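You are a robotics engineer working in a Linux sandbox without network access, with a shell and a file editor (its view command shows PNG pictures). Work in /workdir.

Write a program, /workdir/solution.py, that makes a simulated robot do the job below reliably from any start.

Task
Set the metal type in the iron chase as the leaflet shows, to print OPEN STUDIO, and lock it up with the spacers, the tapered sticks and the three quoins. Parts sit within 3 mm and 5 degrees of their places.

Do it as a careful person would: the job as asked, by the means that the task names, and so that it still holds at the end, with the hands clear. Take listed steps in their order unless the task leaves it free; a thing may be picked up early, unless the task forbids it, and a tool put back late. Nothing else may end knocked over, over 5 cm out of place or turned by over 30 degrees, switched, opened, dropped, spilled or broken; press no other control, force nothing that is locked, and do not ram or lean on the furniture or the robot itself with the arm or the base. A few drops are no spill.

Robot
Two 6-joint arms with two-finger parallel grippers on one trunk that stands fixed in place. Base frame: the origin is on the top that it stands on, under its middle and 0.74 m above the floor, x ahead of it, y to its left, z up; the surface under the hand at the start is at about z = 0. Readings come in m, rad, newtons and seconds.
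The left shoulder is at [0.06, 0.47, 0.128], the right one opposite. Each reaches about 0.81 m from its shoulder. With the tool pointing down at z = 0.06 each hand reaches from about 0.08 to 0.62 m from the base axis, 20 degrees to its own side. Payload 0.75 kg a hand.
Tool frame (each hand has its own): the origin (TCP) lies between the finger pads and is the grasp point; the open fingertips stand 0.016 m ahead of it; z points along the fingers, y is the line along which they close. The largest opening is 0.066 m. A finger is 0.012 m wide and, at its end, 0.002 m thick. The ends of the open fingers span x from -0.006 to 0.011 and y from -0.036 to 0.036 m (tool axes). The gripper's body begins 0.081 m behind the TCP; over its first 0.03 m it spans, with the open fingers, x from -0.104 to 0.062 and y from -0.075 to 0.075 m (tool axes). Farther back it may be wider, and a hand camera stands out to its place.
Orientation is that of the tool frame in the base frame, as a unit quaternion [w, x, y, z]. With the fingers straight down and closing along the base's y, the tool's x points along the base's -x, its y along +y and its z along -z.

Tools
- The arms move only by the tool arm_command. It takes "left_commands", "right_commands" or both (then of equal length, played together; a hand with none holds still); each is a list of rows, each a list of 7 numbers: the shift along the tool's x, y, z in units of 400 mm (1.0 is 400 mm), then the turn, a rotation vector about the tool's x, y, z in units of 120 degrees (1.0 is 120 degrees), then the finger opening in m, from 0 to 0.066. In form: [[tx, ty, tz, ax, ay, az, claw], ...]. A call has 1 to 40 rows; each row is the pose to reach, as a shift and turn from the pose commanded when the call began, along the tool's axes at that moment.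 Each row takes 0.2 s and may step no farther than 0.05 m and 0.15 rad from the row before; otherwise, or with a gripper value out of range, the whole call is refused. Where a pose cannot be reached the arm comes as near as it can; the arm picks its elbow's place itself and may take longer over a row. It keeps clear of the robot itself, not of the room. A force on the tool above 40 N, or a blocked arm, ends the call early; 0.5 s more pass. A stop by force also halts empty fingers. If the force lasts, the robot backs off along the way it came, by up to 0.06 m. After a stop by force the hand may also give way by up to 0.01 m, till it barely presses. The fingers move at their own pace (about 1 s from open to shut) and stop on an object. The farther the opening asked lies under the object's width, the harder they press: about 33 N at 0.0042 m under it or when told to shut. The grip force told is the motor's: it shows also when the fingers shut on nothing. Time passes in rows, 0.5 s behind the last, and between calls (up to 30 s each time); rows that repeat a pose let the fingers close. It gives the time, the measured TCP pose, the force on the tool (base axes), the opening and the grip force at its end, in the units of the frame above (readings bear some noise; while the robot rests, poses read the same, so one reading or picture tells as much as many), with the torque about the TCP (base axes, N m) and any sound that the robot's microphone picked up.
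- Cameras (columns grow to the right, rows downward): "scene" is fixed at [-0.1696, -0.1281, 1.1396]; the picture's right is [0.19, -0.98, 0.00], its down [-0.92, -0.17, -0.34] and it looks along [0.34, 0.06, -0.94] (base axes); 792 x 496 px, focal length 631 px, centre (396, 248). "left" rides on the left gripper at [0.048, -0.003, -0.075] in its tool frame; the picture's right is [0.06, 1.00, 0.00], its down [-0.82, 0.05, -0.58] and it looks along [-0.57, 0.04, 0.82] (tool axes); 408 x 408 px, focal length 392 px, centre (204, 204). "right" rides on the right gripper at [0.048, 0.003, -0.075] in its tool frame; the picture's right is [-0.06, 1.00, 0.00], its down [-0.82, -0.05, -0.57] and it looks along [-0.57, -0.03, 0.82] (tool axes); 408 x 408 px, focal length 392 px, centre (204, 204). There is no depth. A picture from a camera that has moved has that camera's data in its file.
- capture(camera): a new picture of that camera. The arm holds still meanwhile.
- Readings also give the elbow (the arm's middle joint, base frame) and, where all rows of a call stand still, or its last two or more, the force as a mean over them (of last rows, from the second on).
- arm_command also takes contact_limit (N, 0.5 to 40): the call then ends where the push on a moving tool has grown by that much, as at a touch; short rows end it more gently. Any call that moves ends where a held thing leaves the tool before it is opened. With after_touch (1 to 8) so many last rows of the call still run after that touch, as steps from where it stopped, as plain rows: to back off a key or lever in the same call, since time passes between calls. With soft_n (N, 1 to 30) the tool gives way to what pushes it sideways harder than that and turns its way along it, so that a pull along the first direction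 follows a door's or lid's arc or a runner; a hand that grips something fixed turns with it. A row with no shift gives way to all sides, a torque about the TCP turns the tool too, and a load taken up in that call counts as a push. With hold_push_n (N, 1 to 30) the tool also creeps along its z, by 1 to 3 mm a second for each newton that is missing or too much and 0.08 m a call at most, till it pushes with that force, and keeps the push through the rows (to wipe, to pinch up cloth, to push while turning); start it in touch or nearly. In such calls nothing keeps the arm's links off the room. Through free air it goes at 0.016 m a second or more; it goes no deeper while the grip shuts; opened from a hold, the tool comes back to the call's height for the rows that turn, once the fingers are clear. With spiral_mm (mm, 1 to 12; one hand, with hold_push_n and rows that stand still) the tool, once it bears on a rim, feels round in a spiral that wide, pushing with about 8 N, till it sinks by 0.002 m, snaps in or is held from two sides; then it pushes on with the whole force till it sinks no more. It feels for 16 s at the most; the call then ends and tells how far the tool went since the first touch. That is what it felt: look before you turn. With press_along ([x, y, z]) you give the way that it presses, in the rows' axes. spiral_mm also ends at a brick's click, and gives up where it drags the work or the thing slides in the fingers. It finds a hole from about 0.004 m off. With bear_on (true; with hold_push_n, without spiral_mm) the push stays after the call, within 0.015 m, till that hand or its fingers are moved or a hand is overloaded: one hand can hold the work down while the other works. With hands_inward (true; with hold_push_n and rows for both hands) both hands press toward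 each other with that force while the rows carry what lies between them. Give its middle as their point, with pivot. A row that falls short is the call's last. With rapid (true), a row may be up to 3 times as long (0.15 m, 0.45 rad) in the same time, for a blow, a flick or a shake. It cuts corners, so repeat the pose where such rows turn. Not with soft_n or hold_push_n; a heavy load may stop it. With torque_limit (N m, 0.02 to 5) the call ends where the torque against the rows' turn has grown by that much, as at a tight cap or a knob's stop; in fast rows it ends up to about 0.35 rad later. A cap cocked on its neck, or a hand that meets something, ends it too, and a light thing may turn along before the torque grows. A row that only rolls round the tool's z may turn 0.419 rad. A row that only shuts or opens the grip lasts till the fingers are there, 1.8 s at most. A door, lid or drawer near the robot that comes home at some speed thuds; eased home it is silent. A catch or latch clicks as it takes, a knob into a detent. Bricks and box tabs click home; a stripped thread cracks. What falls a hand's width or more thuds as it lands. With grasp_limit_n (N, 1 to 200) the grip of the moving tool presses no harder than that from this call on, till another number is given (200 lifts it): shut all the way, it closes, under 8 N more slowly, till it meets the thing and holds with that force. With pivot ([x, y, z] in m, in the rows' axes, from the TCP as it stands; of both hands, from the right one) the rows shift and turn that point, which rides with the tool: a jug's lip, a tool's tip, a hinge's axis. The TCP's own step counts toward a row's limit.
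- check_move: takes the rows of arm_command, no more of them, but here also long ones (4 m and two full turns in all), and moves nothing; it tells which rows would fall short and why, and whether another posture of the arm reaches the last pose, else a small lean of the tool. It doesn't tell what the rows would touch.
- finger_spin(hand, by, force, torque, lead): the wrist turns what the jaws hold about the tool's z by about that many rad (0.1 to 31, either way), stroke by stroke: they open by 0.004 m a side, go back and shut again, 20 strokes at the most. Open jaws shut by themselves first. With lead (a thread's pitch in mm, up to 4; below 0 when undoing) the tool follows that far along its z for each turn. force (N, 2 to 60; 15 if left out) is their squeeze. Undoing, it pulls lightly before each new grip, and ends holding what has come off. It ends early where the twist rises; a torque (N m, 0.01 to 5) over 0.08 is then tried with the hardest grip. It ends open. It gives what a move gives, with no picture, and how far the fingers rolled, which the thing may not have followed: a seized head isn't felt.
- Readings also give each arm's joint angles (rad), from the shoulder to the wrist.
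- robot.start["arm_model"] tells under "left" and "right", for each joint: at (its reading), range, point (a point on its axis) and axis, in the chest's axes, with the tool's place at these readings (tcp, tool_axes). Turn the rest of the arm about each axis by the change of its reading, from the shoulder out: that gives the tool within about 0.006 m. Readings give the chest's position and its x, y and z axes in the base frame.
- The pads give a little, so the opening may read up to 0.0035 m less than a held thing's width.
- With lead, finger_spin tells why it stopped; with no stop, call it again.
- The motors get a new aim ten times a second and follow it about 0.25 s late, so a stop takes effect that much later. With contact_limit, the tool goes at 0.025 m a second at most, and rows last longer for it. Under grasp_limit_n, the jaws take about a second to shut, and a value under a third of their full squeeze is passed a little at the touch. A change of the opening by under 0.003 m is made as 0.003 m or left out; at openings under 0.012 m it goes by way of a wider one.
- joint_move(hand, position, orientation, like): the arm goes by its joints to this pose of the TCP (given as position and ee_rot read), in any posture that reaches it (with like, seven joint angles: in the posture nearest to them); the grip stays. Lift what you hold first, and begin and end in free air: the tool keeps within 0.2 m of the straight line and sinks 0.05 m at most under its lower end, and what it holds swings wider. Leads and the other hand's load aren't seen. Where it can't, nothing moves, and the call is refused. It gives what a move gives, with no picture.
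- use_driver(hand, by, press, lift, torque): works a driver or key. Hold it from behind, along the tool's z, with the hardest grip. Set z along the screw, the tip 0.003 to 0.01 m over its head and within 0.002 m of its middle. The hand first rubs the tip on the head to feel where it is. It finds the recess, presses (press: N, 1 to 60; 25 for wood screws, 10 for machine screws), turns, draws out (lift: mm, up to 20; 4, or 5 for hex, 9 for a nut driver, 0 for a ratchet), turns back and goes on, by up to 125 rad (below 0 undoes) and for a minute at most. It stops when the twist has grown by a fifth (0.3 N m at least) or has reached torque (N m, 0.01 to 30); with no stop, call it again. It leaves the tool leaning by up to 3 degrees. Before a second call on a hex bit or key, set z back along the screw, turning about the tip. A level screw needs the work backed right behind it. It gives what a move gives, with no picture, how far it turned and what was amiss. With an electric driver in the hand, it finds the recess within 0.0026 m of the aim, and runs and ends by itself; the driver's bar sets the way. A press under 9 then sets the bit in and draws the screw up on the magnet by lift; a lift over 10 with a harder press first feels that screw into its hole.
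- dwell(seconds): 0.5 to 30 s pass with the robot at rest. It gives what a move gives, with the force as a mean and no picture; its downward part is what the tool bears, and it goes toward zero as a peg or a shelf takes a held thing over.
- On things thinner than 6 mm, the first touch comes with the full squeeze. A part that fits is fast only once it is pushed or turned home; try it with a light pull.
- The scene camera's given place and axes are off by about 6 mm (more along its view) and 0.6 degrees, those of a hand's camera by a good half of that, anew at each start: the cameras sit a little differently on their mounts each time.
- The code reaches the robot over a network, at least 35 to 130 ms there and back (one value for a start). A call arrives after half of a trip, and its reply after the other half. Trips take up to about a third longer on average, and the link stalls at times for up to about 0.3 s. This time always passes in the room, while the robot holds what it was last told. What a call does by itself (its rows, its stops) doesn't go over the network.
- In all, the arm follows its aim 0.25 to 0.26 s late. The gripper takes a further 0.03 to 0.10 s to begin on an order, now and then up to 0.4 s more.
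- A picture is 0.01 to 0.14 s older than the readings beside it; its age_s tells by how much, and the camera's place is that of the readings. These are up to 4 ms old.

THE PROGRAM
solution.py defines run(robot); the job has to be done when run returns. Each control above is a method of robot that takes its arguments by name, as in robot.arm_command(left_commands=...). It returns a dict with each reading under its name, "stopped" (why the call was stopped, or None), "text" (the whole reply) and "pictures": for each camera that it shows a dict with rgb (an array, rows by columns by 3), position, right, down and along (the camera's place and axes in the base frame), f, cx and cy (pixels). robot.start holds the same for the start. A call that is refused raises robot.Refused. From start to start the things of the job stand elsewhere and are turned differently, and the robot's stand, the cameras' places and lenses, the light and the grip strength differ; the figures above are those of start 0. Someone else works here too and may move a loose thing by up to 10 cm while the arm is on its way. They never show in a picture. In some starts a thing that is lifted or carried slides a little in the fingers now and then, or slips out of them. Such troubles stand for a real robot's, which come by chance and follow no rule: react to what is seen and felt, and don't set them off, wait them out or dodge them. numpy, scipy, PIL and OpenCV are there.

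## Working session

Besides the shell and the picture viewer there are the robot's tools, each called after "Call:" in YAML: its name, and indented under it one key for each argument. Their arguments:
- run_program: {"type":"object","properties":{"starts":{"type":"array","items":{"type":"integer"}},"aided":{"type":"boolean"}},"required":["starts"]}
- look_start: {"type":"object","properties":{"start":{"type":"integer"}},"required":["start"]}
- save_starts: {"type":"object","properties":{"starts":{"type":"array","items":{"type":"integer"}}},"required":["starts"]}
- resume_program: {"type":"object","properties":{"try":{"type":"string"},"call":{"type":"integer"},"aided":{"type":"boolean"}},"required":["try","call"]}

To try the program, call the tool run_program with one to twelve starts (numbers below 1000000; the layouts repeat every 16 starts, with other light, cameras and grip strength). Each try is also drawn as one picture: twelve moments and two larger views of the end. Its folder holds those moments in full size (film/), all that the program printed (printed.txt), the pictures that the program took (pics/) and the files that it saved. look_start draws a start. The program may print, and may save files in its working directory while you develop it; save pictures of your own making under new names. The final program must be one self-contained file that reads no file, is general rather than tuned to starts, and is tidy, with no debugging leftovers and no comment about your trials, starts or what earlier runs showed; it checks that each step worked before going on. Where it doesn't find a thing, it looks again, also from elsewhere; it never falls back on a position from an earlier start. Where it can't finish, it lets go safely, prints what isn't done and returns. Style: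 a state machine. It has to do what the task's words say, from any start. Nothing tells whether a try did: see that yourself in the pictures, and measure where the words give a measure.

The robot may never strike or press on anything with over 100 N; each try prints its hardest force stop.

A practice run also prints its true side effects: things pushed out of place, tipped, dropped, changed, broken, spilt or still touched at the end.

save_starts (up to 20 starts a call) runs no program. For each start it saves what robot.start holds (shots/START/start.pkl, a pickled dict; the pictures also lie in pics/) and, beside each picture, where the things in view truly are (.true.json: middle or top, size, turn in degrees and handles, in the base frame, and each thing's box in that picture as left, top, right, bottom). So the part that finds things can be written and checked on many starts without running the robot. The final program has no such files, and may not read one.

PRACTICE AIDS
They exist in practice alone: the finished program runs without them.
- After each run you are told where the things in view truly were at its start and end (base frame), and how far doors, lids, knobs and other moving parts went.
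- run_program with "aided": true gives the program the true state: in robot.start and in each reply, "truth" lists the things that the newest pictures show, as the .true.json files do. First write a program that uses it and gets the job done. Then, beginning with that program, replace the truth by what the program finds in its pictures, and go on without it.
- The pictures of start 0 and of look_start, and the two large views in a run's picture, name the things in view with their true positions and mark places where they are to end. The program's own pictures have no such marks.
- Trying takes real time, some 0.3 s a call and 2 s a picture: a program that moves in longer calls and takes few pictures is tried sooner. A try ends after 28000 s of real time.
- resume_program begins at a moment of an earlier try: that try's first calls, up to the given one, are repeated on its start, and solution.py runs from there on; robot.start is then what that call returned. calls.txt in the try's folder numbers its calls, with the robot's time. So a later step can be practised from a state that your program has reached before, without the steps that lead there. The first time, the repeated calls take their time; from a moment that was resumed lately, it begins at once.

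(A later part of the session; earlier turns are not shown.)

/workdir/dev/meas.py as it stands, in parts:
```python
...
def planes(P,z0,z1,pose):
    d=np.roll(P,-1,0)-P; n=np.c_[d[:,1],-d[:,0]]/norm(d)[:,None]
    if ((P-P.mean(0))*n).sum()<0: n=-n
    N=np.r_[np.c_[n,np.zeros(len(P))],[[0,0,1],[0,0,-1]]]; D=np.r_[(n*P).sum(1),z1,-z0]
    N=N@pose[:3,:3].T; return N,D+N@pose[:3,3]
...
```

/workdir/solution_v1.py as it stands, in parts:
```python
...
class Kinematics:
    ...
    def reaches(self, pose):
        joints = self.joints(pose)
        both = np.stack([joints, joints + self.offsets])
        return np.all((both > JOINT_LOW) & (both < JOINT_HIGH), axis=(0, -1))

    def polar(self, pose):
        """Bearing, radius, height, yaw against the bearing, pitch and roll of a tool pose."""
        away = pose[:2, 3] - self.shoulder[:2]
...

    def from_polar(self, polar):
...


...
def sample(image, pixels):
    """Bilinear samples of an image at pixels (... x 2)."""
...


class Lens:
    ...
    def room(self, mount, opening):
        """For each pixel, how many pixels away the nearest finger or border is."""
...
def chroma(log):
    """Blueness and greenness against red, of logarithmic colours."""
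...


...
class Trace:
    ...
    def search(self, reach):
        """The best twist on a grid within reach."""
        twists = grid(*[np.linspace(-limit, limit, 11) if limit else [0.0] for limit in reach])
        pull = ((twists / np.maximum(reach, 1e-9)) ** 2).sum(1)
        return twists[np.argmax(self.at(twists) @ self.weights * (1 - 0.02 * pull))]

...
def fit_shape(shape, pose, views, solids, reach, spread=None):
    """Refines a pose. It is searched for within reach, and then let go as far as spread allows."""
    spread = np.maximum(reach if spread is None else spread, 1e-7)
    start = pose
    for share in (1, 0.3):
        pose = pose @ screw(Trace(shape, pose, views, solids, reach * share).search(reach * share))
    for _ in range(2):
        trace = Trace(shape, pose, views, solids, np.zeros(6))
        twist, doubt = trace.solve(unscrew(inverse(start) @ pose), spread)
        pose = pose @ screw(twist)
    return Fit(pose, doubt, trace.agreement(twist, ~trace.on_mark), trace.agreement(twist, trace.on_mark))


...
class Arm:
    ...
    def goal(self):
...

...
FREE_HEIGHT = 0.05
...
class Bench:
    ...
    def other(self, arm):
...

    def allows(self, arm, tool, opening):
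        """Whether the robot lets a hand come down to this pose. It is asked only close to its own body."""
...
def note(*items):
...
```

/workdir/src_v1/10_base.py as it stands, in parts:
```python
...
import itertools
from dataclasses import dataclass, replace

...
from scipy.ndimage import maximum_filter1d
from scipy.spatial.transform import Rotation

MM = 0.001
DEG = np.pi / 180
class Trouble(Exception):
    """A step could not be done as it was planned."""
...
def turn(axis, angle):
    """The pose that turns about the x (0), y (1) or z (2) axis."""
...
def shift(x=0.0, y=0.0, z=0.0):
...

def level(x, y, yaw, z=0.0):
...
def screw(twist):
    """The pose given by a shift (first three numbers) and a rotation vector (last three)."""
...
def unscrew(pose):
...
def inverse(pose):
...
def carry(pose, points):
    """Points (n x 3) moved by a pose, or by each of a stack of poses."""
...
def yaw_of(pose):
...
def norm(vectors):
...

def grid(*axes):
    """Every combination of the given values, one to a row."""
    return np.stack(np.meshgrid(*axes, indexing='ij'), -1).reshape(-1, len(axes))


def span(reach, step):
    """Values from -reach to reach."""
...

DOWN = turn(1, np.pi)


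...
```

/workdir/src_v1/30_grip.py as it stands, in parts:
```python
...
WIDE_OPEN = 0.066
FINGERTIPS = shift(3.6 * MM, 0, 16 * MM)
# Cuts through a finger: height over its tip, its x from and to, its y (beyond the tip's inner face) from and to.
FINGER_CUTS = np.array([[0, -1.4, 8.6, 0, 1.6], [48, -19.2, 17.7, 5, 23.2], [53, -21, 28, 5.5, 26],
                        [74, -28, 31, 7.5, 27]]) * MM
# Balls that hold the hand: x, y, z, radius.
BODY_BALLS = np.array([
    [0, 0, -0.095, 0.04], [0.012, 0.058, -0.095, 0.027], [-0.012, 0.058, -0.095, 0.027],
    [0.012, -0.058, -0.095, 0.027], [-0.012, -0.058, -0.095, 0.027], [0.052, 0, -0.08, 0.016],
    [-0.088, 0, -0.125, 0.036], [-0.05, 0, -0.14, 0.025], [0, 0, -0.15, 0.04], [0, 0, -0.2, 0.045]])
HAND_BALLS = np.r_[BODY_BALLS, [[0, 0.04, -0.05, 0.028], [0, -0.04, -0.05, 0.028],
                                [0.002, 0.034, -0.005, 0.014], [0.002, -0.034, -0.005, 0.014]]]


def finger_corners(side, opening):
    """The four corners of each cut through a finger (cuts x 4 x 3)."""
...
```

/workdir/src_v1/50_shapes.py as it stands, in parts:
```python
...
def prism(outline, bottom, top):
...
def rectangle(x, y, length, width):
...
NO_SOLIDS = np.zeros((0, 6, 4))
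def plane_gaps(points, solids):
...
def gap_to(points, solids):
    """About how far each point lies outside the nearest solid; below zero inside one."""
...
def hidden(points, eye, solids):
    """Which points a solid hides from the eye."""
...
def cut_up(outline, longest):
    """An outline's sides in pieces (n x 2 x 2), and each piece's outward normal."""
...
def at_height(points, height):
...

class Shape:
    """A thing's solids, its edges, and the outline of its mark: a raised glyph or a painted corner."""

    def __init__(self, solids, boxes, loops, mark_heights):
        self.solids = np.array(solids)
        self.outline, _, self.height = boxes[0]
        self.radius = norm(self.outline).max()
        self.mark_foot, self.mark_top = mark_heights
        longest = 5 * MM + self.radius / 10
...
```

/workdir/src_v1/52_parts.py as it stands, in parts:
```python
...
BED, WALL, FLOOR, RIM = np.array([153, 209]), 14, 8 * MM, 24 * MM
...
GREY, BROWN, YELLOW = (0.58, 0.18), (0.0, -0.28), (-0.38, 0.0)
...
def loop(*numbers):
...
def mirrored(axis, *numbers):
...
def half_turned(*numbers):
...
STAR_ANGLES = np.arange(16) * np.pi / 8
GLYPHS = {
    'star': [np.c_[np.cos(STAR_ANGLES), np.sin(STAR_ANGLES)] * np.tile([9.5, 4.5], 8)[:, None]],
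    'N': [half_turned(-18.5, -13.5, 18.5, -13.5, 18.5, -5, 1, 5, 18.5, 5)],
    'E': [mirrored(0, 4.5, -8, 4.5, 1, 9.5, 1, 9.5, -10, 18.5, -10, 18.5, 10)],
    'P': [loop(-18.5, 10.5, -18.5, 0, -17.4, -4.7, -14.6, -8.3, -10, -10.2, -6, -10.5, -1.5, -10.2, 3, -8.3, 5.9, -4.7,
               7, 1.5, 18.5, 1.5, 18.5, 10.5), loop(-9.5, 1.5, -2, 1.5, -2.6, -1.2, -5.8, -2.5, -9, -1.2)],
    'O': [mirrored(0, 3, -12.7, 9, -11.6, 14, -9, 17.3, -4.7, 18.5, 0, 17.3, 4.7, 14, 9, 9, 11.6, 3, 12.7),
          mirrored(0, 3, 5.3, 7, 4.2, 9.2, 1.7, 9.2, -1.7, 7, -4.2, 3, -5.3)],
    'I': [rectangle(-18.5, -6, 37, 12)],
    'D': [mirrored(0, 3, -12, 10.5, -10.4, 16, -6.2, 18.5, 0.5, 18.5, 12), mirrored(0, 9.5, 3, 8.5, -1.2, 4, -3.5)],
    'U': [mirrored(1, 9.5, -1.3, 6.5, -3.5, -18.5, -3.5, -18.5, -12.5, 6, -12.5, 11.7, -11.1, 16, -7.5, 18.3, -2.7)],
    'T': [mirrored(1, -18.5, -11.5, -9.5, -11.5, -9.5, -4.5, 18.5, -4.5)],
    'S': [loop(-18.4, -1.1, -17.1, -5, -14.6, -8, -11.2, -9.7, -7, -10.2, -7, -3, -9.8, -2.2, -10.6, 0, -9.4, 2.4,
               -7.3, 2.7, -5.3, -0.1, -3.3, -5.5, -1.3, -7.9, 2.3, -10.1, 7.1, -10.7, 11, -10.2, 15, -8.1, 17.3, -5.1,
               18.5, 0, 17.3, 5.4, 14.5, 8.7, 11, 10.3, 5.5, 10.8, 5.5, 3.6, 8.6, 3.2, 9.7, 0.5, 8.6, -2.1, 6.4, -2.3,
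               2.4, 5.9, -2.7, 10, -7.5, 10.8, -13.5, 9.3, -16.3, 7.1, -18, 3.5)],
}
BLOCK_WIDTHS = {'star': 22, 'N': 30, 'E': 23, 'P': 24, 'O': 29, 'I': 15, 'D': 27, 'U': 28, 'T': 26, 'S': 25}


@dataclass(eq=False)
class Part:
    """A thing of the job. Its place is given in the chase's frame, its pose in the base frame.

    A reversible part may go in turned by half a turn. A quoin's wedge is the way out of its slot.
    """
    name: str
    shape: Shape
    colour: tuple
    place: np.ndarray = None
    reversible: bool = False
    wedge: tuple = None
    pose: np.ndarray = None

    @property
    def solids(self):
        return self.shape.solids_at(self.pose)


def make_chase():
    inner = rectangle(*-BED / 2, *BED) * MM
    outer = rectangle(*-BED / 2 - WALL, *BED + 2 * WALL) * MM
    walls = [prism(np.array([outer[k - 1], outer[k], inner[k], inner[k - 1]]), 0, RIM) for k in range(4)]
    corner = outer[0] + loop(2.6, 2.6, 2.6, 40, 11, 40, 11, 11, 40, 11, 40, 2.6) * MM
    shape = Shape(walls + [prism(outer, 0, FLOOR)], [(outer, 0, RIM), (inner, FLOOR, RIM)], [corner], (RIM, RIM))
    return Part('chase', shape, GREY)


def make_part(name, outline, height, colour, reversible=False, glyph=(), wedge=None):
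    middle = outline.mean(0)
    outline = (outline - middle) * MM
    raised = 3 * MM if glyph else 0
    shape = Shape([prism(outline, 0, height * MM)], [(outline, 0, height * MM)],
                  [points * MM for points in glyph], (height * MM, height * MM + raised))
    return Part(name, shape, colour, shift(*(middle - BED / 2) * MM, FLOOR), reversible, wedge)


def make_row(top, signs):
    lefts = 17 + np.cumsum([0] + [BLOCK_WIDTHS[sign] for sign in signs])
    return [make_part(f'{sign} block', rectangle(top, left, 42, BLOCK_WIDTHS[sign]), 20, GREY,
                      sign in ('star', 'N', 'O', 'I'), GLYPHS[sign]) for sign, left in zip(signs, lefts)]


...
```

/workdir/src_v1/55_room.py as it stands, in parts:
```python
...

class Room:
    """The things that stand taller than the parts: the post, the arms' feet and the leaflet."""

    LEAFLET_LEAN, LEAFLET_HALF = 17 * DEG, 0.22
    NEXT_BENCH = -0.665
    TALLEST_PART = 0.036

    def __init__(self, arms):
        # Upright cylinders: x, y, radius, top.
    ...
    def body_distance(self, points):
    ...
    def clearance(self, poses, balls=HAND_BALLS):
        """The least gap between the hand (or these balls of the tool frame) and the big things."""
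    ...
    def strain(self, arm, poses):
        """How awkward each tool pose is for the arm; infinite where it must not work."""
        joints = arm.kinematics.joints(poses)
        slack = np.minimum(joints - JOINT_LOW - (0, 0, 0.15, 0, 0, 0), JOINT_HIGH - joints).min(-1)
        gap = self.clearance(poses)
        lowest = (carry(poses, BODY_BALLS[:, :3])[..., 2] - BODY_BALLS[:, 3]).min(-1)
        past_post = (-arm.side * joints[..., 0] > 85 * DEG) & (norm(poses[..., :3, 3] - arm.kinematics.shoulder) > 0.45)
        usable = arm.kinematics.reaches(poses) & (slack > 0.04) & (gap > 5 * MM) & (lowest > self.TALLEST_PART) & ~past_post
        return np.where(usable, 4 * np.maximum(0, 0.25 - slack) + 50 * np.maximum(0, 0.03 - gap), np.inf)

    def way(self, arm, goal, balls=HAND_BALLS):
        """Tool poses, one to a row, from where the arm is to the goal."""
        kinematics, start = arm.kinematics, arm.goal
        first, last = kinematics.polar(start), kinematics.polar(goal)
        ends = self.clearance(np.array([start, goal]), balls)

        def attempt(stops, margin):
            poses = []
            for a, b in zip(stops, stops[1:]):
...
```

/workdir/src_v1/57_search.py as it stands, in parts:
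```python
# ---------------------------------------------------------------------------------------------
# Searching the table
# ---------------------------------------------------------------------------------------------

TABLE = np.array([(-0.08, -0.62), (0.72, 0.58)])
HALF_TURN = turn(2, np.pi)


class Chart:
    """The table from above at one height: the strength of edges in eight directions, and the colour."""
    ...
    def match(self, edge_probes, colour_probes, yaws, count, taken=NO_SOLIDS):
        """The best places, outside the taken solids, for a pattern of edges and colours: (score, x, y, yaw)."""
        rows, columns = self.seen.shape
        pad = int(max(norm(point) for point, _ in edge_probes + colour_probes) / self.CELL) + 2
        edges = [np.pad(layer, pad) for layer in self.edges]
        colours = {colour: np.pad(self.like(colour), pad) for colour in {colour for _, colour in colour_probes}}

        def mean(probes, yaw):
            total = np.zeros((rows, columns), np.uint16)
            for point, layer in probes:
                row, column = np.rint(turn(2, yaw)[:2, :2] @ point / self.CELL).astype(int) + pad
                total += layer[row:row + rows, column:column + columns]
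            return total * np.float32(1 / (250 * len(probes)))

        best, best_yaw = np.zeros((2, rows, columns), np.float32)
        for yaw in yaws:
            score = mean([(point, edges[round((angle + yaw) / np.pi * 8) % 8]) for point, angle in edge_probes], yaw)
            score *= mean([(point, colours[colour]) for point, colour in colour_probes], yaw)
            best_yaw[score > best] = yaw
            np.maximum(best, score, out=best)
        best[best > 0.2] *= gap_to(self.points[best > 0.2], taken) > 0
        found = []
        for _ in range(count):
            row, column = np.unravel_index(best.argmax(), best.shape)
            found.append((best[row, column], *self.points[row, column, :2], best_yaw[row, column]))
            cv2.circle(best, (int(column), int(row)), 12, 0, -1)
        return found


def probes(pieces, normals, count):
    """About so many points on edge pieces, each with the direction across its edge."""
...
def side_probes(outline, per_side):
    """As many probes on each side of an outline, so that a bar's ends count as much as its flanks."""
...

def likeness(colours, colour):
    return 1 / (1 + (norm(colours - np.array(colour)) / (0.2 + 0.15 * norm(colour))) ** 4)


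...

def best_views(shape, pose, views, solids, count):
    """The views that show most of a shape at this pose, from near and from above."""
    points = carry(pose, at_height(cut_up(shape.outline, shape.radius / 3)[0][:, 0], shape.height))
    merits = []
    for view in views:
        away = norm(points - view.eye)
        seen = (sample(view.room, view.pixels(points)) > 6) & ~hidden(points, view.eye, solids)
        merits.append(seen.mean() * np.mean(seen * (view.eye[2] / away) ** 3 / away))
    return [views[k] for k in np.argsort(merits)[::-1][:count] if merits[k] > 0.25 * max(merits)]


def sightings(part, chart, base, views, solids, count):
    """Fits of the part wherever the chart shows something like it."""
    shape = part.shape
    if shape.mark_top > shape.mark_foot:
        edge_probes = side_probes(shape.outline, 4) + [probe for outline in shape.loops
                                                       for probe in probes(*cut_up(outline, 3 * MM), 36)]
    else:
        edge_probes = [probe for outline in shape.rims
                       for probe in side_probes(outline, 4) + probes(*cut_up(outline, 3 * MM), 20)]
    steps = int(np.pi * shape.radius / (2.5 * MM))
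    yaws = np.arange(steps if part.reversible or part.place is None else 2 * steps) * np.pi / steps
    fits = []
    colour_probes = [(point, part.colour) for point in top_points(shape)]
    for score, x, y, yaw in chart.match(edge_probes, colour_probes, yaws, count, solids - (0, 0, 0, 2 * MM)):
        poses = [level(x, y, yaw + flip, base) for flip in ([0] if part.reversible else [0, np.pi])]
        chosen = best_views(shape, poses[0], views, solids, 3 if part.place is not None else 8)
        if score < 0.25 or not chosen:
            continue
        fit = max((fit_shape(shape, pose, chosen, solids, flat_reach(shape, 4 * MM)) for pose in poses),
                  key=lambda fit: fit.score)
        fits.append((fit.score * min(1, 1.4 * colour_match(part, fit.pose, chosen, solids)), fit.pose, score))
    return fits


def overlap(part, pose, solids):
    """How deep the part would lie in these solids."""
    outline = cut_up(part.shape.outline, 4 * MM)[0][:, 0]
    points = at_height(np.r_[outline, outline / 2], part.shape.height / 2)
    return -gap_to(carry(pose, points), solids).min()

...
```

View /workdir/view/a.png

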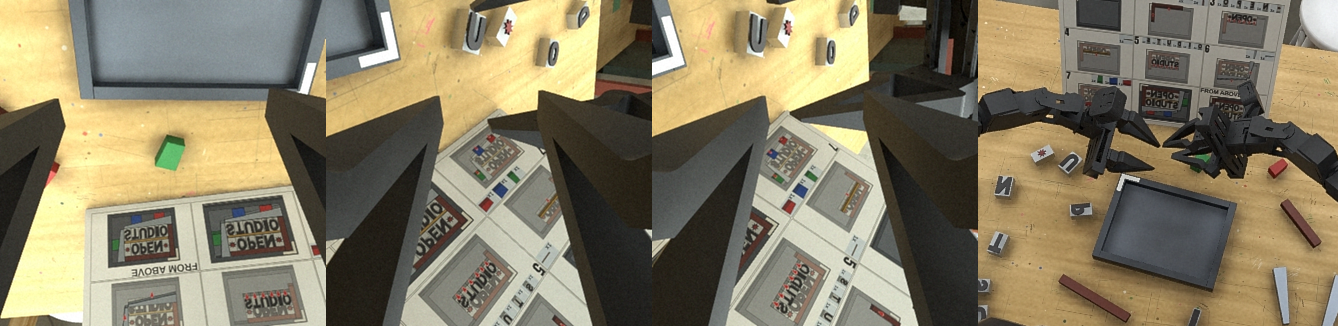

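```bash
cd /workdir
python3 - <<'EOF'
import re
p='src/10_base.py'; s=open(p).read()
s=s.replace("from scipy.spatial.transform import Rotation","from scipy.spatial import ConvexHull\nfrom scipy.spatial.transform import Rotation")
s=s.replace("from dataclasses import dataclass, replace","from dataclasses import dataclass, field, replace")
s=s.replace('''def grid(*axes):''','''def unit(vector):
    return vector / norm(vector)


def frame(y, z):
    """The turn that has this y axis, and its z axis as near as can be to this one."""
    x = unit(np.cross(y, z))
    pose = np.eye(4)
    pose[:3, :3] = np.c_[x, unit(y), np.cross(x, unit(y))]
    return pose


def flattened(pose):
    """The level pose with the same place and yaw."""
    return level(*pose[:2, 3], yaw_of(pose), pose[2, 3])


def grid(*axes):''')
s=s.replace("DOWN = turn(1, np.pi)\n","UP = np.array([0.0, 0.0, 1.0])\nDOWN = turn(1, np.pi)\nHALF_TURN = turn(2, np.pi)\n")
open(p,'w').write(s)
p='src/30_grip.py'; s=open(p).read()
s=s.rstrip('\n')+'''


def finger_solids(opening):
    """The lower parts of both fingers, each as its bounding planes."""
    return np.array([ConvexHull(finger_corners(side, opening)[:2].reshape(-1, 3)).equations for side in (-1, 1)])


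def raised(tool, height=FREE_HEIGHT, up=UP):
    """A tool pose moved up till the fingertips are at this height."""
    return shift(*np.multiply.outer(up / up[2], np.maximum(0, height - (tool @ FINGERTIPS)[..., 2, 3]))) @ tool


'''
s=s.replace("FINGERTIPS = shift(3.6 * MM, 0, 16 * MM)\n","FINGERTIPS = shift(3.6 * MM, 0, 16 * MM)\n# Fingertips at this height pass over all the parts.\nFREE_HEIGHT = 0.05\n")
s=s.replace("[0.002, 0.034, -0.005, 0.014], [0.002, -0.034, -0.005, 0.014]]]\n","[0.002, 0.034, -0.005, 0.014], [0.002, -0.034, -0.005, 0.014]]]\nNO_LOAD = np.zeros((0, 4))\n")
open(p,'w').write(s)

p='src/50_shapes.py'; s=open(p).read()
s=s[:s.index('class Shape:')]+'''@dataclass
class Wire:
    """What pictures can show of a thing: its edges in pieces, and the solids that hide them.

    A piece of a raised mark has a light side. It shows at the mark's foot where that side faces
    the eye, and else at the mark's top.
    """
    solids: np.ndarray
    feet: np.ndarray
    tops: np.ndarray
    light_sides: np.ndarray
    weights: np.ndarray

    @property
    def on_mark(self):
        return self.light_sides.any(1)

    def pieces(self, eye):
        facing = ((eye - self.feet[:, 0]) * self.light_sides).sum(-1) > 0
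        return np.where(facing[:, None, None], self.feet, self.tops)

    def moved(self, pose):
        return Wire(self.solids @ inverse(pose), carry(pose, self.feet), carry(pose, self.tops),
                    self.light_sides @ pose[:3, :3].T, self.weights)


def joined(wires):
    return Wire(*map(np.concatenate, zip(*[vars(wire).values() for wire in wires])))


def box_wire(outline, bottom, top):
    """The edges of a box. A short side weighs nearly as much as a long one."""
    flat, normals = cut_up(outline, 5 * MM + norm(outline).max() / 10)
    weights = (3 / (normals @ normals.T > 0.99).sum(1)) ** 0.7
    uprights = np.stack([at_height(outline, bottom + MM), at_height(outline, top - MM)], 1)
    pieces = np.concatenate([at_height(flat, bottom), at_height(flat, top), uprights])
    return Wire(NO_SOLIDS, pieces, pieces, np.zeros((len(pieces), 3)), np.r_[0.7 * weights, 1.3 * weights, np.ones(4)])


def mark_wire(outline, foot, top):
    flat, normals = cut_up(outline, 8 * MM)
    return Wire(NO_SOLIDS, at_height(flat, foot), at_height(flat, top), at_height(normals, 0), np.ones(len(flat)))


def centroid(outline):
    following = np.roll(outline, -1, 0)
    areas = outline[:, 0] * following[:, 1] - outline[:, 1] * following[:, 0]
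    return areas @ (outline + following) / (3 * areas.sum())


class Shape:
    """A box with a four-sided outline, perhaps hollow, perhaps with a mark on its top."""

    TOP, BOTTOM = 4, 5
    OPPOSITE_FACES = [(0, 2), (1, 3), (4, 5)]
    # The corners of each face. Corners 0 to 3 are the lower ones.
    FACES = np.array([(0, 1, 5, 4), (1, 2, 6, 5), (2, 3, 7, 6), (3, 0, 4, 7), (4, 5, 6, 7), (0, 1, 2, 3)])

    def __init__(self, outline, height, marks=(), relief=0.0, hollow=None, floor=0.0):
        self.outline, self.height, self.marks, self.relief = outline, height, marks, relief
        self.radius = norm(outline).max()
        self.box = prism(outline, 0, height)
        self.corners = np.r_[at_height(outline, 0), at_height(outline, height)]
        self.middle = np.r_[centroid(outline), height / 2]
        self.size = np.ptp(self.corners, axis=0)
        self.rims, solids = [outline], [self.box]
        wires = [box_wire(outline, 0, height)] + [mark_wire(mark, height, height + relief) for mark in marks]
        if hollow is not None:
            self.rims.append(hollow)
            wires.append(box_wire(hollow, floor, height))
            solids = [prism(outline, 0, floor)] + [
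                prism(np.array([outline[k - 1], outline[k], hollow[k], hollow[k - 1]]), 0, height) for k in range(4)]
        self.wire = replace(joined(wires), solids=np.array(solids))
        self.rests = np.array([self.rest(face) for face in range(6)])

    def rest(self, face):
        """The shape's pose as it lies on this face at the origin."""
        if face == self.BOTTOM:
            return np.eye(4)
        if face == self.TOP:
            return shift(z=self.height + self.relief) @ DOWN
        tipped = turn(1, np.pi / 2) @ turn(2, -np.arctan2(*self.box[face, 1::-1]))
        return shift(*-carry(tipped, self.corners[self.FACES[face]]).mean(0)) @ tipped

    def facing(self, pose, way):
        """The face that looks most nearly this way."""
        return int(np.argmax(self.box[:, :3] @ (way @ pose[:3, :3])))

    def ground(self, pose):
        """The frame under the face on which the shape lies."""
        return pose @ inverse(self.rests[self.facing(pose, -UP)])

    def face_points(self, face):
        """Points spread over a face, off its middle."""
        corners = self.corners[self.FACES[face]]
        a, b, c, d = np.roll(corners, int(norm(corners[1] - corners[0]) < norm(corners[2] - corners[1])), 0)
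        along, across = grid([0.15, 0.38, 0.62, 0.85], [0.2, 0.8]).T[..., None]
        return (1 - across) * (a + (b - a) * along) + across * (d + (c - d) * along)

    def rim(self, spacing, height):
        """Points round the outline at this height."""
        return at_height(cut_up(self.outline, spacing)[0][:, 0], height)

    def spine(self, count):
        """Points along the middle of the shape, from end to end."""
        half = np.diag(self.size / 2)[np.argmax(self.size)]
        return self.corners.mean(0) + np.linspace(-half, half, count)


'''
open(p,'w').write(s)

p='src/52_parts.py'; s=open(p).read()
a=s.index("GLYPHS = {"); b=s.index("BLOCK_WIDTHS")
s=s[:a]+'''GLYPHS = {
    'star': [np.c_[np.cos(STAR_ANGLES), np.sin(STAR_ANGLES)] * np.tile([9.5, 4.5], 8)[:, None]],
    'N': [half_turned(-18.5, -13.5, 18.5, -13.5, 18.5, -5.5, 0.8, 5.5, 18.5, 5.5)],
    'E': [mirrored(0, 4.3, -8, 4.3, 2.5, 9.5, 2.5, 9.5, -10, 18.5, -10, 18.5, 10)],
    'P': [loop(-18.5, 10.8, -18.5, -2.5, -17.8, -5.2, -15.2, -8.5, -11.2, -10.4, -5, -11, 1.1, -9.9, 4.7, -7.6,
               6.6, -3.5, 6.6, 2.5, 18.5, 2.5, 18.5, 10.8), loop(-9.5, 2.5, -2.1, 2.5, -2.4, -1, -5.8, -2.5, -9.2, -1)],
    'O': [mirrored(0, 3, -12.9, 8.5, -12, 13.7, -9.7, 17.3, -5.5, 18.5, 0, 17.3, 5.5, 13.7, 9.7, 8.5, 12, 3, 12.9),
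          mirrored(0, 2.3, 4.9, 6.6, 4.1, 9.4, 1.8, 9.4, -1.8, 6.6, -4.1, 2.3, -4.9)],
    'I': [rectangle(-18.5, -6, 37, 12)],
    'D': [mirrored(0, 0.5, -12, 10.3, -10.4, 16.4, -6.2, 18.5, 1.3, 18.5, 12),
          mirrored(0, 9.5, 4, 9.4, 0.4, 7.5, -2.5, 2, -3.7)],
    'U': [mirrored(1, 9.5, -1.3, 8, -3.1, 4.8, -4.3, -18.5, -4.4, -18.5, -12.5, 6, -12.4, 12.6, -10.6, 16.5, -7.2,
                   18.3, -2.7)],
    'T': [mirrored(1, -18.5, -11.6, -9, -11.6, -9, -4, 18.5, -4)],
    'S': [loop(-18.5, -0.7, -17.4, -5.1, -14.7, -8.3, -11.2, -9.8, -7, -10.2, -6.9, -3.2, -9, -2.7, -10.4, -1.3,
               -10, 1.9, -7.7, 2.6, -6.3, 1.5, -3.7, -5.4, -1.8, -8.4, 1.3, -10.2, 6.1, -10.9, 11.6, -10.1, 15.4, -8.2,
               17.6, -5.2, 18.5, 0.4, 17.4, 5.5, 15.9, 7.9, 13.3, 9.8, 9.7, 10.7, 5.9, 10.8, 5.9, 3.6, 9, 2.9,
               10.1, 1.3, 9.8, -2, 7.2, -2.8, 5.7, -1.4, 2.7, 6.3, 0.7, 8.5, -2.7, 10.2, -8.6, 10.5, -13.2, 9.5,
               -16.2, 7.2, -18, 3.6)],
}
'''+s[b:]
a=s.index("@dataclass(eq=False)"); b=s.index("def make_row")
s=s[:a]+'''@dataclass(eq=False)
class Part:
    """A thing of the job. Its place is given in the chase's frame, its pose in the base frame.

    A reversible part may go in turned by half a turn. A quoin's wedge is the way out of its slot.
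    The pose of a lost part tells only where to begin looking. Mishaps are the arms and grasps
    with which something went wrong.
    """
    name: str
    shape: Shape
    colour: tuple
    place: np.ndarray = None
    reversible: bool = False
    wedge: tuple = None
    pose: np.ndarray = field(default_factory=lambda: shift(0.3))
    lost: bool = True
    dropped: bool = False
    mishaps: list = field(default_factory=list)

    @property
    def solids(self):
        return self.shape.wire.solids @ inverse(self.pose)

    @property
    def top(self):
        return carry(self.pose, self.shape.corners)[:, 2].max() + self.shape.relief

    @property
    def upright(self):
        return self.shape.facing(self.pose, UP) == Shape.TOP

    @property
    def plain(self):
        """Whether it is a plain bar, the same either way up."""
        return self.reversible and not self.shape.marks


def make_chase():
    inner = rectangle(*-BED / 2, *BED) * MM
    outer = rectangle(*-BED / 2 - WALL, *BED + 2 * WALL) * MM
    white = outer[0] + loop(2.6, 2.6, 2.6, 40, 11, 40, 11, 11, 40, 11, 40, 2.6) * MM
    return Part('chase', Shape(outer, RIM, [white], hollow=inner, floor=FLOOR), GREY)


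def make_part(name, outline, height, colour, reversible=False, glyph=(), wedge=None):
    middle = outline.mean(0)
    shape = Shape((outline - middle) * MM, height * MM, [points * MM for points in glyph], 3 * MM if glyph else 0.0)
    return Part(name, shape, colour, shift(*(middle - BED / 2) * MM, FLOOR), reversible, wedge)


'''+s[b:]
open(p,'w').write(s)

p='src/55_room.py'; s=open(p).read()
s=s.replace("4 * np.maximum(0, 0.25 - slack)","8 * np.maximum(0, 0.25 - slack)")
s=s.replace("        lowest = (carry(poses, BODY_BALLS[:, :3])[..., 2] - BODY_BALLS[:, 3]).min(-1)\n","")
s=s.replace("        usable = arm.kinematics.reaches(poses) & (slack > 0.04) & (gap > 5 * MM) & (lowest > self.TALLEST_PART) & ~past_post\n",
"        usable = arm.kinematics.reaches(poses) & (slack > 0.04) & (gap > 5 * MM) & ~past_post\n        usable &= lowest(poses, BODY_BALLS) > self.TALLEST_PART\n")
s=s.replace('''class Room:''','''def lowest(poses, balls):
    """The height of the lowest point of these balls of the tool frame."""
    return (carry(poses, balls[:, :3])[..., 2] - balls[:, 3]).min(-1)


class Room:''')
a=s.index("    def way(")
s=s[:a]+'''    def way(self, arm, start, goal, load=NO_LOAD):
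        """Tool poses, one to a row, from the start to the goal. A load is carried at half the pace."""
        kinematics, balls, pace = arm.kinematics, np.r_[HAND_BALLS, load], 0.55 if len(load) else 1
        first, last = kinematics.polar(start), kinematics.polar(goal)
        ends = self.clearance(np.array([start, goal]), balls)
        floor = min(self.TALLEST_PART, lowest(np.array([start, goal]), balls).min() - 3 * MM)

        def attempt(stops, margin):
            poses = []
            for a, b in zip(stops, stops[1:]):
                change = np.abs(b - a)
                length = np.hypot(change[0] * max(a[1], b[1]), norm(change[1:3]))
                twist = np.hypot(abs(b[0] + b[3] - a[0] - a[3]), norm(change[4:]))
                rows = int(max(length / (0.042 * pace), twist / 0.13)) + 1
                poses.append(kinematics.from_polar(a + np.outer(np.arange(1, rows + 1) / rows, b - a)))
            poses = np.concatenate(poses)
            rows = np.arange(len(poses)) * 0.002 * pace
            needed = np.minimum(margin, np.minimum(ends[0] + rows, ends[1] + rows[::-1]) - 0.001)
            free = (kinematics.reaches(poses[:-1]).all() and (self.clearance(poses, balls) >= needed).all()
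                    and lowest(poses, balls).min() > floor)
            return poses if free else None

        height = max(first[2], last[2])
        bearings = np.r_[np.linspace(first[0], last[0], 3), -arm.side * np.array([15, 40, 60]) * DEG]
        places = grid(bearings, [0.24, 0.3, 0.36, 0.42, 0.48], [height, height + 0.05])
        detours = norm((places - first[:3]) * (0.4, 1, 9)) + norm((places - last[:3]) * (0.4, 1, 9))
        routes = [[first, last]] + [[first, *[np.r_[place, turned] for turned in turns], last]
                                    for place in places[np.argsort(detours)]
                                    for turns in ([(first[3:] + last[3:]) / 2], [first[3:], last[3:]])]
        for margin, stops in itertools.product((0.03, 0.012), routes):
            poses = attempt(stops, margin)
            if poses is not None:
                return poses
        raise Trouble(f'no free way for the {arm.hand} hand')


'''
open(p,'w').write(s)
EOF
cat > src/56_fit.py <<'EOF'
# ---------------------------------------------------------------------------------------------
# Fitting a wire to the edges in pictures
# ---------------------------------------------------------------------------------------------

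class Trace:
    """How strong an edge the pictures show at and beside each visible piece of a wire."""

    STEPS = np.arange(-30, 31)
    ALONG = np.array([0.15, 0.38, 0.62, 0.85])[:, None, None]

    def __init__(self, wire, pose, views, solids, reach):
        solids = np.concatenate([solids, wire.solids @ inverse(pose)])
        columns = zip(*[self.profiles(wire, pose, view, solids, reach) for view in views])
        contrast, self.slopes, self.steps, self.weights, self.on_mark = map(np.concatenate, columns)
        highest = maximum_filter1d(contrast, 7, axis=1)
        self.strength = contrast * highest / (highest ** 2 + 0.07 ** 2)
        self.peaks = np.where(contrast >= maximum_filter1d(contrast, 3, axis=1), self.strength, 0)
        self.offsets = self.steps[:, None] * self.STEPS[2:-2]

    def profiles(self, wire, pose, view, solids, reach):
        pieces = wire.pieces(carry(inverse(pose), view.eye[None])[0])
        ends = view.pixels(carry(pose, pieces))
        length = norm(ends[:, 1] - ends[:, 0])
        seen = (wire.weights > 0) & (length > 1.5) & (sample(view.room, ends).min(1) > 5)
        seen[seen] = ~hidden(carry(pose, pieces[seen].mean(1)), view.eye, solids)
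        pieces, ends, length, on_mark = pieces[seen], ends[seen], length[seen], wire.on_mark[seen]
        along = ends[:, 1] - ends[:, 0]
        across = np.c_[-along[:, 1], along[:, 0]] / length[:, None]
        moved = view.pixels(carry(pose @ screw(np.eye(7, 6) * 1e-6), pieces.mean(1)))
        slopes = ((moved[:6] - moved[6]) * across).sum(-1).T / 1e-6
        steps = np.maximum(0.5, np.abs(slopes) @ reach / 28)
        pixels = (ends[:, None, None, 0] + along[:, None, None] * self.ALONG
                  + (across * steps[:, None])[:, None, None] * self.STEPS[:, None])
        colours = sample(view.smooth, pixels).mean(1)
        change = (colours[:, 4:] - colours[:, :-4]) / (colours.mean((1, 2))[:, None, None] + 10)
        contrast = np.where(on_mark[:, None], np.maximum(change[..., 1] * 0.6, 0), norm(change) / np.sqrt(3))
        contrast *= sample(view.room, pixels[:, 1, 2:-2]) > 3 + 2 * steps[:, None]
        return contrast, slopes, steps, wire.weights[seen] * np.minimum(length / 8, 1), on_mark

    def at(self, twists):
        """Each piece's edge strength with the wire moved by each of these twists."""
        columns = np.rint(twists @ self.slopes.T / self.steps).astype(int) + len(self.STEPS) // 2 - 2
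        return self.strength[np.arange(len(self.steps)), np.clip(columns, 0, len(self.STEPS) - 5)]

    def search(self, reach):
        """The best twist on a grid within reach."""
        twists = grid(*[np.linspace(-limit, limit, 11) if limit else [0.0] for limit in reach])
        pull = ((twists / np.maximum(reach, 1e-9)) ** 2).sum(1)
        return twists[np.argmax((self.at(twists) @ self.weights + 1) * (1 - 0.02 * pull))]

    def solve(self, gone, spread):
        """The twist that lays the pieces on their nearest edges, for a wire that has gone so far already."""
        twist, rows = np.zeros(6), np.arange(len(self.steps))
        for width in (2.5, 1.8, 1.2, 1.0):
            misses = self.offsets - (self.slopes @ twist)[:, None]
            belief = self.peaks / (1 + (misses / width) ** 2) ** 2
            best = belief.argmax(1)
            weighted = self.slopes.T * belief[rows, best] * self.weights
            twist = np.linalg.solve(weighted @ self.slopes + np.diag(spread ** -2),
                                    weighted @ self.offsets[rows, best] - gone / spread ** 2)
        return twist

    def agreement(self, twist):
        """How well each piece lies on an edge, from 0 to 1."""
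        return (self.peaks * (np.abs(self.offsets - (self.slopes @ twist)[:, None]) < 1.3)).max(1, initial=0)


@dataclass
class Fit:
    """A fitted pose, with the agreement and the weight of each piece that shows."""
    pose: np.ndarray
    agreement: np.ndarray
    weights: np.ndarray
    on_mark: np.ndarray

    @property
    def shown(self):
        return self.weights.sum()

    @property
    def score(self):
        """The mean agreement, from 0 to 1. A mark counts for more than the box."""
        groups = [(share, self.weights * chosen) for share, chosen in ((0.35, ~self.on_mark), (0.65, self.on_mark))]
        means = [(share, self.agreement @ weights / weights.sum()) for share, weights in groups if weights.sum() > 2.5]
        return sum(share * mean for share, mean in means) / sum(share for share, _ in means) if means else 0.0

    @property
    def evidence(self):
        """How much speaks for the pose, less how much speaks against it."""
        return (self.agreement - 0.4) @ self.weights


def fit_wire(wire, pose, views, solids, reach, spread=None):
    """Refines a pose. It is searched for within reach, and then let go as far as spread allows."""
    spread = np.maximum(reach if spread is None else spread, 1e-7)
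    start = pose
    for share in (1, 0.3) if reach.any() else ():
        pose = pose @ screw(Trace(wire, pose, views, solids, reach * share).search(reach * share))
    for _ in range(2):
        trace = Trace(wire, pose, views, solids, np.zeros(6))
        twist = trace.solve(unscrew(inverse(start) @ pose), spread)
        pose = pose @ screw(twist)
    return Fit(pose, trace.agreement(twist), trace.weights, trace.on_mark)


def fit_flat(shape, pose, views, solids, distance):
    """Refines a pose by sliding and turning it on the level. A bar is looked for farther along its length."""
    ground = flattened(shape.ground(pose))
    lying = inverse(ground) @ pose
    size = np.ptp(carry(lying, shape.corners), axis=0)[:2]
    reach = np.r_[distance * np.where(size > 3 * size[::-1], 2, 1), 0, 0, 0, min(2 * distance / norm(size), 12 * DEG)]
    fit = fit_wire(shape.wire.moved(lying), ground, views, solids, reach)
    return replace(fit, pose=fit.pose @ lying)


def likeness(colours, colour):
    return 1 / (1 + (norm(colours - np.array(colour)) / (0.2 + 0.15 * norm(colour))) ** 4)


def colour_match(part, pose, views, solids):
    """How like the part's colour its uppermost face shows at this pose, from 0 to 1."""
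    points = carry(pose, part.shape.face_points(part.shape.facing(pose, UP)))
    likes = [0.0]
    for view in views:
        pixels = view.pixels(points)
        seen = (sample(view.room, pixels) > 5) & ~hidden(points, view.eye, solids)
        if seen.any():
            likes.append(likeness(chroma(sample(view.log, pixels[seen])) - view.arm.wood, part.colour).mean())
    return max(likes)


def overlap(shape, pose, solids):
    """How deep a shape at this pose would lie in these solids."""
    rim = shape.rim(4 * MM, shape.height / 2)
    return -gap_to(carry(pose, np.r_[rim, (rim + shape.middle) / 2]), solids).min()


EOF
python3 - <<'EOF'
p='/workdir/src/57_search.py'; s=open(p).read()
s=s.replace("# Searching the table\n","# Searching the table for things that stand upright on it\n")
s=s.replace("HALF_TURN = turn(2, np.pi)\n","")
s=s.replace('''        found = []
        for _ in range(count):
            row, column = np.unravel_index(best.argmax(), best.shape)
            found.append((best[row, column], *self.points[row, column, :2], best_yaw[row, column]))
            cv2.circle(best, (int(column), int(row)), 12, 0, -1)
        return found
''','''        return [(best[cell], *self.points[cell][:2], best_yaw[cell]) for cell in peaks(best, count, 7)]


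def peaks(image, count, radius):
    """The highest cells of an image, at least so many cells apart."""
    image, found = image.copy(), []
    for _ in range(count):
        row, column = np.unravel_index(image.argmax(), image.shape)
        found.append((row, column))
        cv2.circle(image, (int(column), int(row)), radius, 0, -1)
    return found
''')
a=s.index("def likeness"); 
s=s[:a]+'''def best_views(shape, pose, views, solids, count):
    """The views that show most of a shape at this pose, from near and from above."""
    points = carry(pose, shape.rim(shape.radius / 3, shape.height))
    merits = []
    for view in views:
        away = norm(points - view.eye)
        seen = (sample(view.room, view.pixels(points)) > 6) & ~hidden(points, view.eye, solids)
        merits.append(seen.mean() * np.mean(seen * (view.eye[2] / away) ** 3 / away))
    return [views[k] for k in np.argsort(merits)[::-1][:count] if merits[k] > 0.25 * max(merits)]


def sightings(part, chart, views, solids, count):
    """Scores and poses of the part wherever the chart shows something like it."""
    shape = part.shape
    if shape.relief:
        edge_probes = side_probes(shape.outline, 4) + [probe for mark in shape.marks
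                                                       for probe in probes(*cut_up(mark, 3 * MM), 36)]
    else:
        edge_probes = [probe for rim in shape.rims for probe in side_probes(rim, 4) + probes(*cut_up(rim, 3 * MM), 20)]
    colour_probes = [(point[:2], part.colour) for point in shape.face_points(Shape.TOP)]
    steps, hollow = int(np.pi * shape.radius / (2.5 * MM)), len(shape.rims) > 1
    yaws = np.arange(steps if part.reversible or hollow else 2 * steps) * np.pi / steps
    found = []
    for score, x, y, yaw in chart.match(edge_probes, colour_probes, yaws, count, solids - (0, 0, 0, 2 * MM)):
        poses = [level(x, y, yaw + flip) for flip in ([0] if part.reversible else [0, np.pi])]
        chosen = best_views(shape, poses[0], views, solids, 8 if hollow else 3)
        if score > 0.25 and chosen:
            fit = max((fit_flat(shape, pose, chosen, solids, 4 * MM) for pose in poses), key=lambda fit: fit.score)
            found.append((fit.score * min(1, 1.4 * colour_match(part, fit.pose, chosen, solids)), fit.pose))
    return found


def search(parts, views, area, solids, spare=3):
    """The poses of those parts that the views show in this area. The solids hide, and hold no part."""
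    charts, seen, poses, fixed = {}, {}, {}, solids
    # A short bar also fits on a long one, so the longer things claim their places first.
    for size in sorted({part.shape.radius // 0.03 for part in parts}, reverse=True):
        candidates = []
        for part in [part for part in parts if part.shape.radius // 0.03 == size]:
            storey = round((part.shape.height + part.shape.relief / 2) / (5.4 * MM))
            if storey not in charts:
                charts[storey] = Chart(views, storey * 5.4 * MM, area, fixed)
            if part.name not in seen:
                count = spare + sum(other.name == part.name for other in parts)
                seen[part.name] = sightings(part, charts[storey], views, solids, count)
            candidates += [(score, part, pose) for score, pose in seen[part.name]]
        for score, part, pose in sorted(candidates, key=lambda candidate: -candidate[0]):
            if part not in poses and score > 0.5 and overlap(part.shape, pose, solids) < 2.5 * MM:
                note('found', part.name, float(score))
                poses[part] = pose
                solids = np.concatenate([solids, part.shape.wire.moved(pose).solids])
    return poses


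def find_leaflet(views):
    """The middle of the leaflet's foot, with x pointing behind it, or None."""
    chart = Chart(views, 2 * MM, np.array([(0.33, -0.6), (0.72, 0.58)]), NO_SOLIDS)
    along = np.linspace(-0.2, 0.2, 21)
    colour_probes = [(np.array([x, y]), colour) for y in along for x, colour in ((7 * MM, GREY), (-7 * MM, (0, 0)))]
    colour_probes += [(np.array([5 * MM, y]), (0, 0)) for y in (-0.24, -0.23, -0.22, 0.22, 0.23, 0.24)]
    score, x, y, yaw = chart.match([(np.array([0, y]), 0) for y in along], colour_probes, span(35, 0.5) * DEG, 1)[0]
    note('leaflet', float(score))
    return level(x, y, yaw) if score > 0.4 else None


def suspects(part, views, area, room, solids):
    """Spots at which the views show a patch of the part's colour that nothing known accounts for."""
    chart = Chart(views, 10 * MM, area, solids)
    free = np.array([(gap_to(row, solids) > 8 * MM) & (room.body_distance(row) > 8 * MM) for row in chart.points])
    like = np.float32(chart.like(part.colour) * free / 250)
    patches = cv2.GaussianBlur(like, (0, 0), 4) - cv2.GaussianBlur(like, (0, 0), 16)
    return [chart.points[cell] for cell in peaks(patches, 5, 45) if patches[cell] > 0.12]


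'''
open(p,'w').write(s)
EOF
cat > src/58_tumbled.py <<'EOF'
# ---------------------------------------------------------------------------------------------
# Locating a part that may lie any way up, and on other things
# ---------------------------------------------------------------------------------------------

class Clues:
    """The edges in a picture that the known things do not account for, and the patches of one colour."""

    DIRECTIONS = 8
    # Each edge of a box: its two corners and its two faces.
    EDGES = np.array([edge for k in range(4) for edge in (
        (k, (k + 1) % 4, k, Shape.BOTTOM), (k + 4, (k + 1) % 4 + 4, k, Shape.TOP), (k, k + 4, k, (k - 1) % 4))])
    ALONG = np.linspace(0.1, 0.9, 5, dtype=np.float32)[:, None]

    def __init__(self, view, known, colour):
        self.view = view
        right, down = (cv2.Sobel(view.log, -1, dx, dy, scale=0.25) for dx, dy in ((1, 0), (0, 1)))
        across = np.arctan2((2 * right * down).mean(-1), (right ** 2 - down ** 2).mean(-1)) / 2
        contrast = 1000 * np.sqrt((right ** 2 + down ** 2).mean(-1))
        edges = cv2.Canny(np.int16(contrast * np.cos(across)), np.int16(contrast * np.sin(across)), 55, 110,
                          L2gradient=True)
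        pieces = np.concatenate([known.feet, known.tops[known.on_mark]])
        pieces = pieces[sample(view.room, view.pixels(pieces)).max(1) > 0]
        ends = view.pixels(pieces[~hidden(pieces.mean(1), view.eye, known.solids)])
        known_across = np.arctan2(*(ends[:, 1] - ends[:, 0]).T[::-1]) + np.pi / 2
        self.distances = np.zeros((self.DIRECTIONS,) + edges.shape, np.float32)
        for number, angle in enumerate(np.arange(self.DIRECTIONS) * np.pi / self.DIRECTIONS):
            chosen = np.uint8((edges > 0) & (np.abs(np.sin(across - angle)) < 0.3) & (view.room > 6))
            alike = ends[np.abs(np.sin(known_across - angle)) < 0.5]
            cv2.polylines(chosen, list(alike.round().astype(np.int32)), False, 0, 3)
            self.distances[number] = cv2.distanceTransform(1 - chosen, cv2.DIST_L2, 3)
        self.like = np.float32((likeness(chroma(view.log) - view.arm.wood, colour) - 0.6) * (view.room > 4))
        self.open = view.room > 6

    def cells(self, pixels):
        limits = np.array(self.open.shape[::-1]) - 1
        columns, rows = np.moveaxis(np.clip(pixels + 0.5, 0, limits).astype(np.int32), -1, 0)
        return rows, columns

    def score(self, shape, poses, tolerance):
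        """How well the shape's box at each pose agrees with the clues, within so many pixels."""
        corners = self.view.pixels(carry(poses, shape.corners)).astype(np.float32)
        facing = plane_gaps(carry(inverse(poses), self.view.eye[None])[:, 0], shape.box) > 0
        starts, sides = corners[:, self.EDGES[:, 0]], corners[:, self.EDGES[:, 1]] - corners[:, self.EDGES[:, 0]]
        weights = np.array([0, 1, 0.7])[facing[:, self.EDGES[:, 2:]].sum(-1)] * np.sqrt(norm(sides))
        across = np.rint(np.arctan2(sides[..., 1], sides[..., 0]) / np.pi * self.DIRECTIONS + self.DIRECTIONS / 2)
        rows, columns = self.cells(starts[:, :, None] + sides[:, :, None] * self.ALONG)
        distances = self.distances[across.astype(int)[..., None] % self.DIRECTIONS, rows, columns]
        support = ((1 / (1 + (distances / tolerance) ** 2) - 0.3) * self.open[rows, columns]).mean(-1)
        inside = np.r_[0.6 * shape.corners + 0.4 * shape.middle, shape.spine(5)[1:-1]]
        colour = self.like[self.cells(self.view.pixels(carry(poses, inside)))].mean(-1)
        return (support * weights).sum(-1) / weights.sum(-1) + 0.4 * colour


class Swarm:
    """Guesses at a part's pose that climb toward better agreement with the clues."""

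    CUBE_TURNS = screw(np.c_[np.zeros((24, 3)), Rotation.create_group('O').as_rotvec()])

    def __init__(self, shape, clues, spot, count=60000):
        self.shape, self.clues, self.random = shape, clues, np.random.default_rng(0)
        draw = self.random
        x, y = draw.normal(spot[:2], 0.04, (count, 2)).T
        tilts = np.c_[np.zeros((count, 3)), draw.normal(0, 18 * DEG, (count, 2)), np.zeros(count)]
        poses = (screw(tilts * (draw.random((count, 1)) < 0.6)) @ turn(2, draw.uniform(0, 2 * np.pi, count))
                 @ shape.rests[draw.choice(6, count, p=self.rest_chances())])
        heights = draw.choice([0, 0, 0, FLOOR, RIM, FLOOR + 23 * MM], count)
        self.poses = shift(x, y, heights - carry(poses, shape.corners)[..., 2].min(-1)) @ poses

    def rest_chances(self):
        areas = np.array([norm(np.cross(b - a, d - a)) for a, b, _, d in self.shape.corners[Shape.FACES]])
        return areas / areas.sum()

    def scores(self, poses, tolerance):
        chunks = np.array_split(poses, len(poses) // 5000 + 1)
        seen = np.concatenate([np.mean([clues.score(self.shape, chunk, tolerance) for clues in self.clues], 0)
                               for chunk in chunks])
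        return seen + 30 * np.minimum(0, carry(poses, self.shape.corners)[..., 2].min(-1) + MM)

    def about_middle(self, moves):
        return shift(*self.shape.middle) @ moves @ shift(*-self.shape.middle)

    def climb(self, tolerances):
        """One round of small random steps for each tolerance. Each guess keeps its best."""
        size = self.shape.size
        spreads = np.r_[np.where(size > 0.1, 2.5, 1), 2 / np.sqrt(size @ size - size ** 2)] * 0.3 * MM
        for tolerance in tolerances:
            steps = self.random.normal(0, spreads * tolerance, (8 * len(self.poses), 6))
            steps *= self.random.random(steps.shape) < 0.6
            steps[:len(self.poses)] = 0
            trials = np.tile(self.poses, (8, 1, 1)) @ self.about_middle(screw(steps))
            best = self.scores(trials, tolerance).reshape(8, -1).argmax(0)
            self.poses = trials[best * len(best) + np.arange(len(best))]

    def keep(self, count, tolerance, apart=0.0):
        """Keeps the best guesses, of which no two have all their corners within so much of each other."""
        poses, kept = self.poses[np.argsort(-self.scores(self.poses, tolerance))][:4 * count + 400], []
        while len(poses) and len(kept) < count:
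            kept.append(poses[0])
            poses = poses[norm(carry(poses - poses[0], self.shape.corners)).max(-1) > apart]
        self.poses = np.array(kept)

    def settle(self):
        """The likeliest poses, with every way up that the box allows."""
        self.keep(400, 9)
        self.climb(np.geomspace(12, 4, 14))
        self.keep(80, 4, 3 * MM)
        self.climb(np.geomspace(6, 2, 20))
        self.keep(4, 2, 8 * MM)
        self.poses = (self.poses[:, None] @ self.about_middle(self.CUBE_TURNS)).reshape(-1, 4, 4)
        self.climb(np.geomspace(7, 1.5, 36))
        self.keep(12, 1.5, 6 * MM)
        return self.poses


def locate(part, spot, views, known, solids):
    """The best fit of a part near a spot, or None. The known things are given as one wire."""
    shape, fits = part.shape, []
    for pose in Swarm(shape, [Clues(view, known, part.colour) for view in views], spot).settle():
        fit = fit_wire(shape.wire, pose, views, solids, np.zeros(6), np.r_[[3 * MM] * 3, [8 * DEG] * 3])
        ground = shape.ground(fit.pose)
        for height in (0, FLOOR):
            lying = shift(z=height - ground[2, 3]) @ flattened(ground) @ inverse(ground) @ fit.pose
            if norm(carry(lying - fit.pose, shape.corners)).max() < 3 * MM:
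                fit = fit_flat(shape, lying, views, solids, 1.5 * MM)
        if overlap(shape, fit.pose, solids) < 3.5 * MM:
            fits.append(fit)
    fit = max(fits, key=lambda fit: fit.evidence, default=None)
    note('locate', part.name, [(shape.facing(f.pose, -UP), round(f.evidence), round(f.score, 2)) for f in sorted(fits, key=lambda f: -f.evidence)[:6]])
    if fit and fit.score > 0.5 and fit.shown > 12 and colour_match(part, fit.pose, views, solids) > 0.4:
        return fit
    return None


EOF
```

```text
(no output)
```

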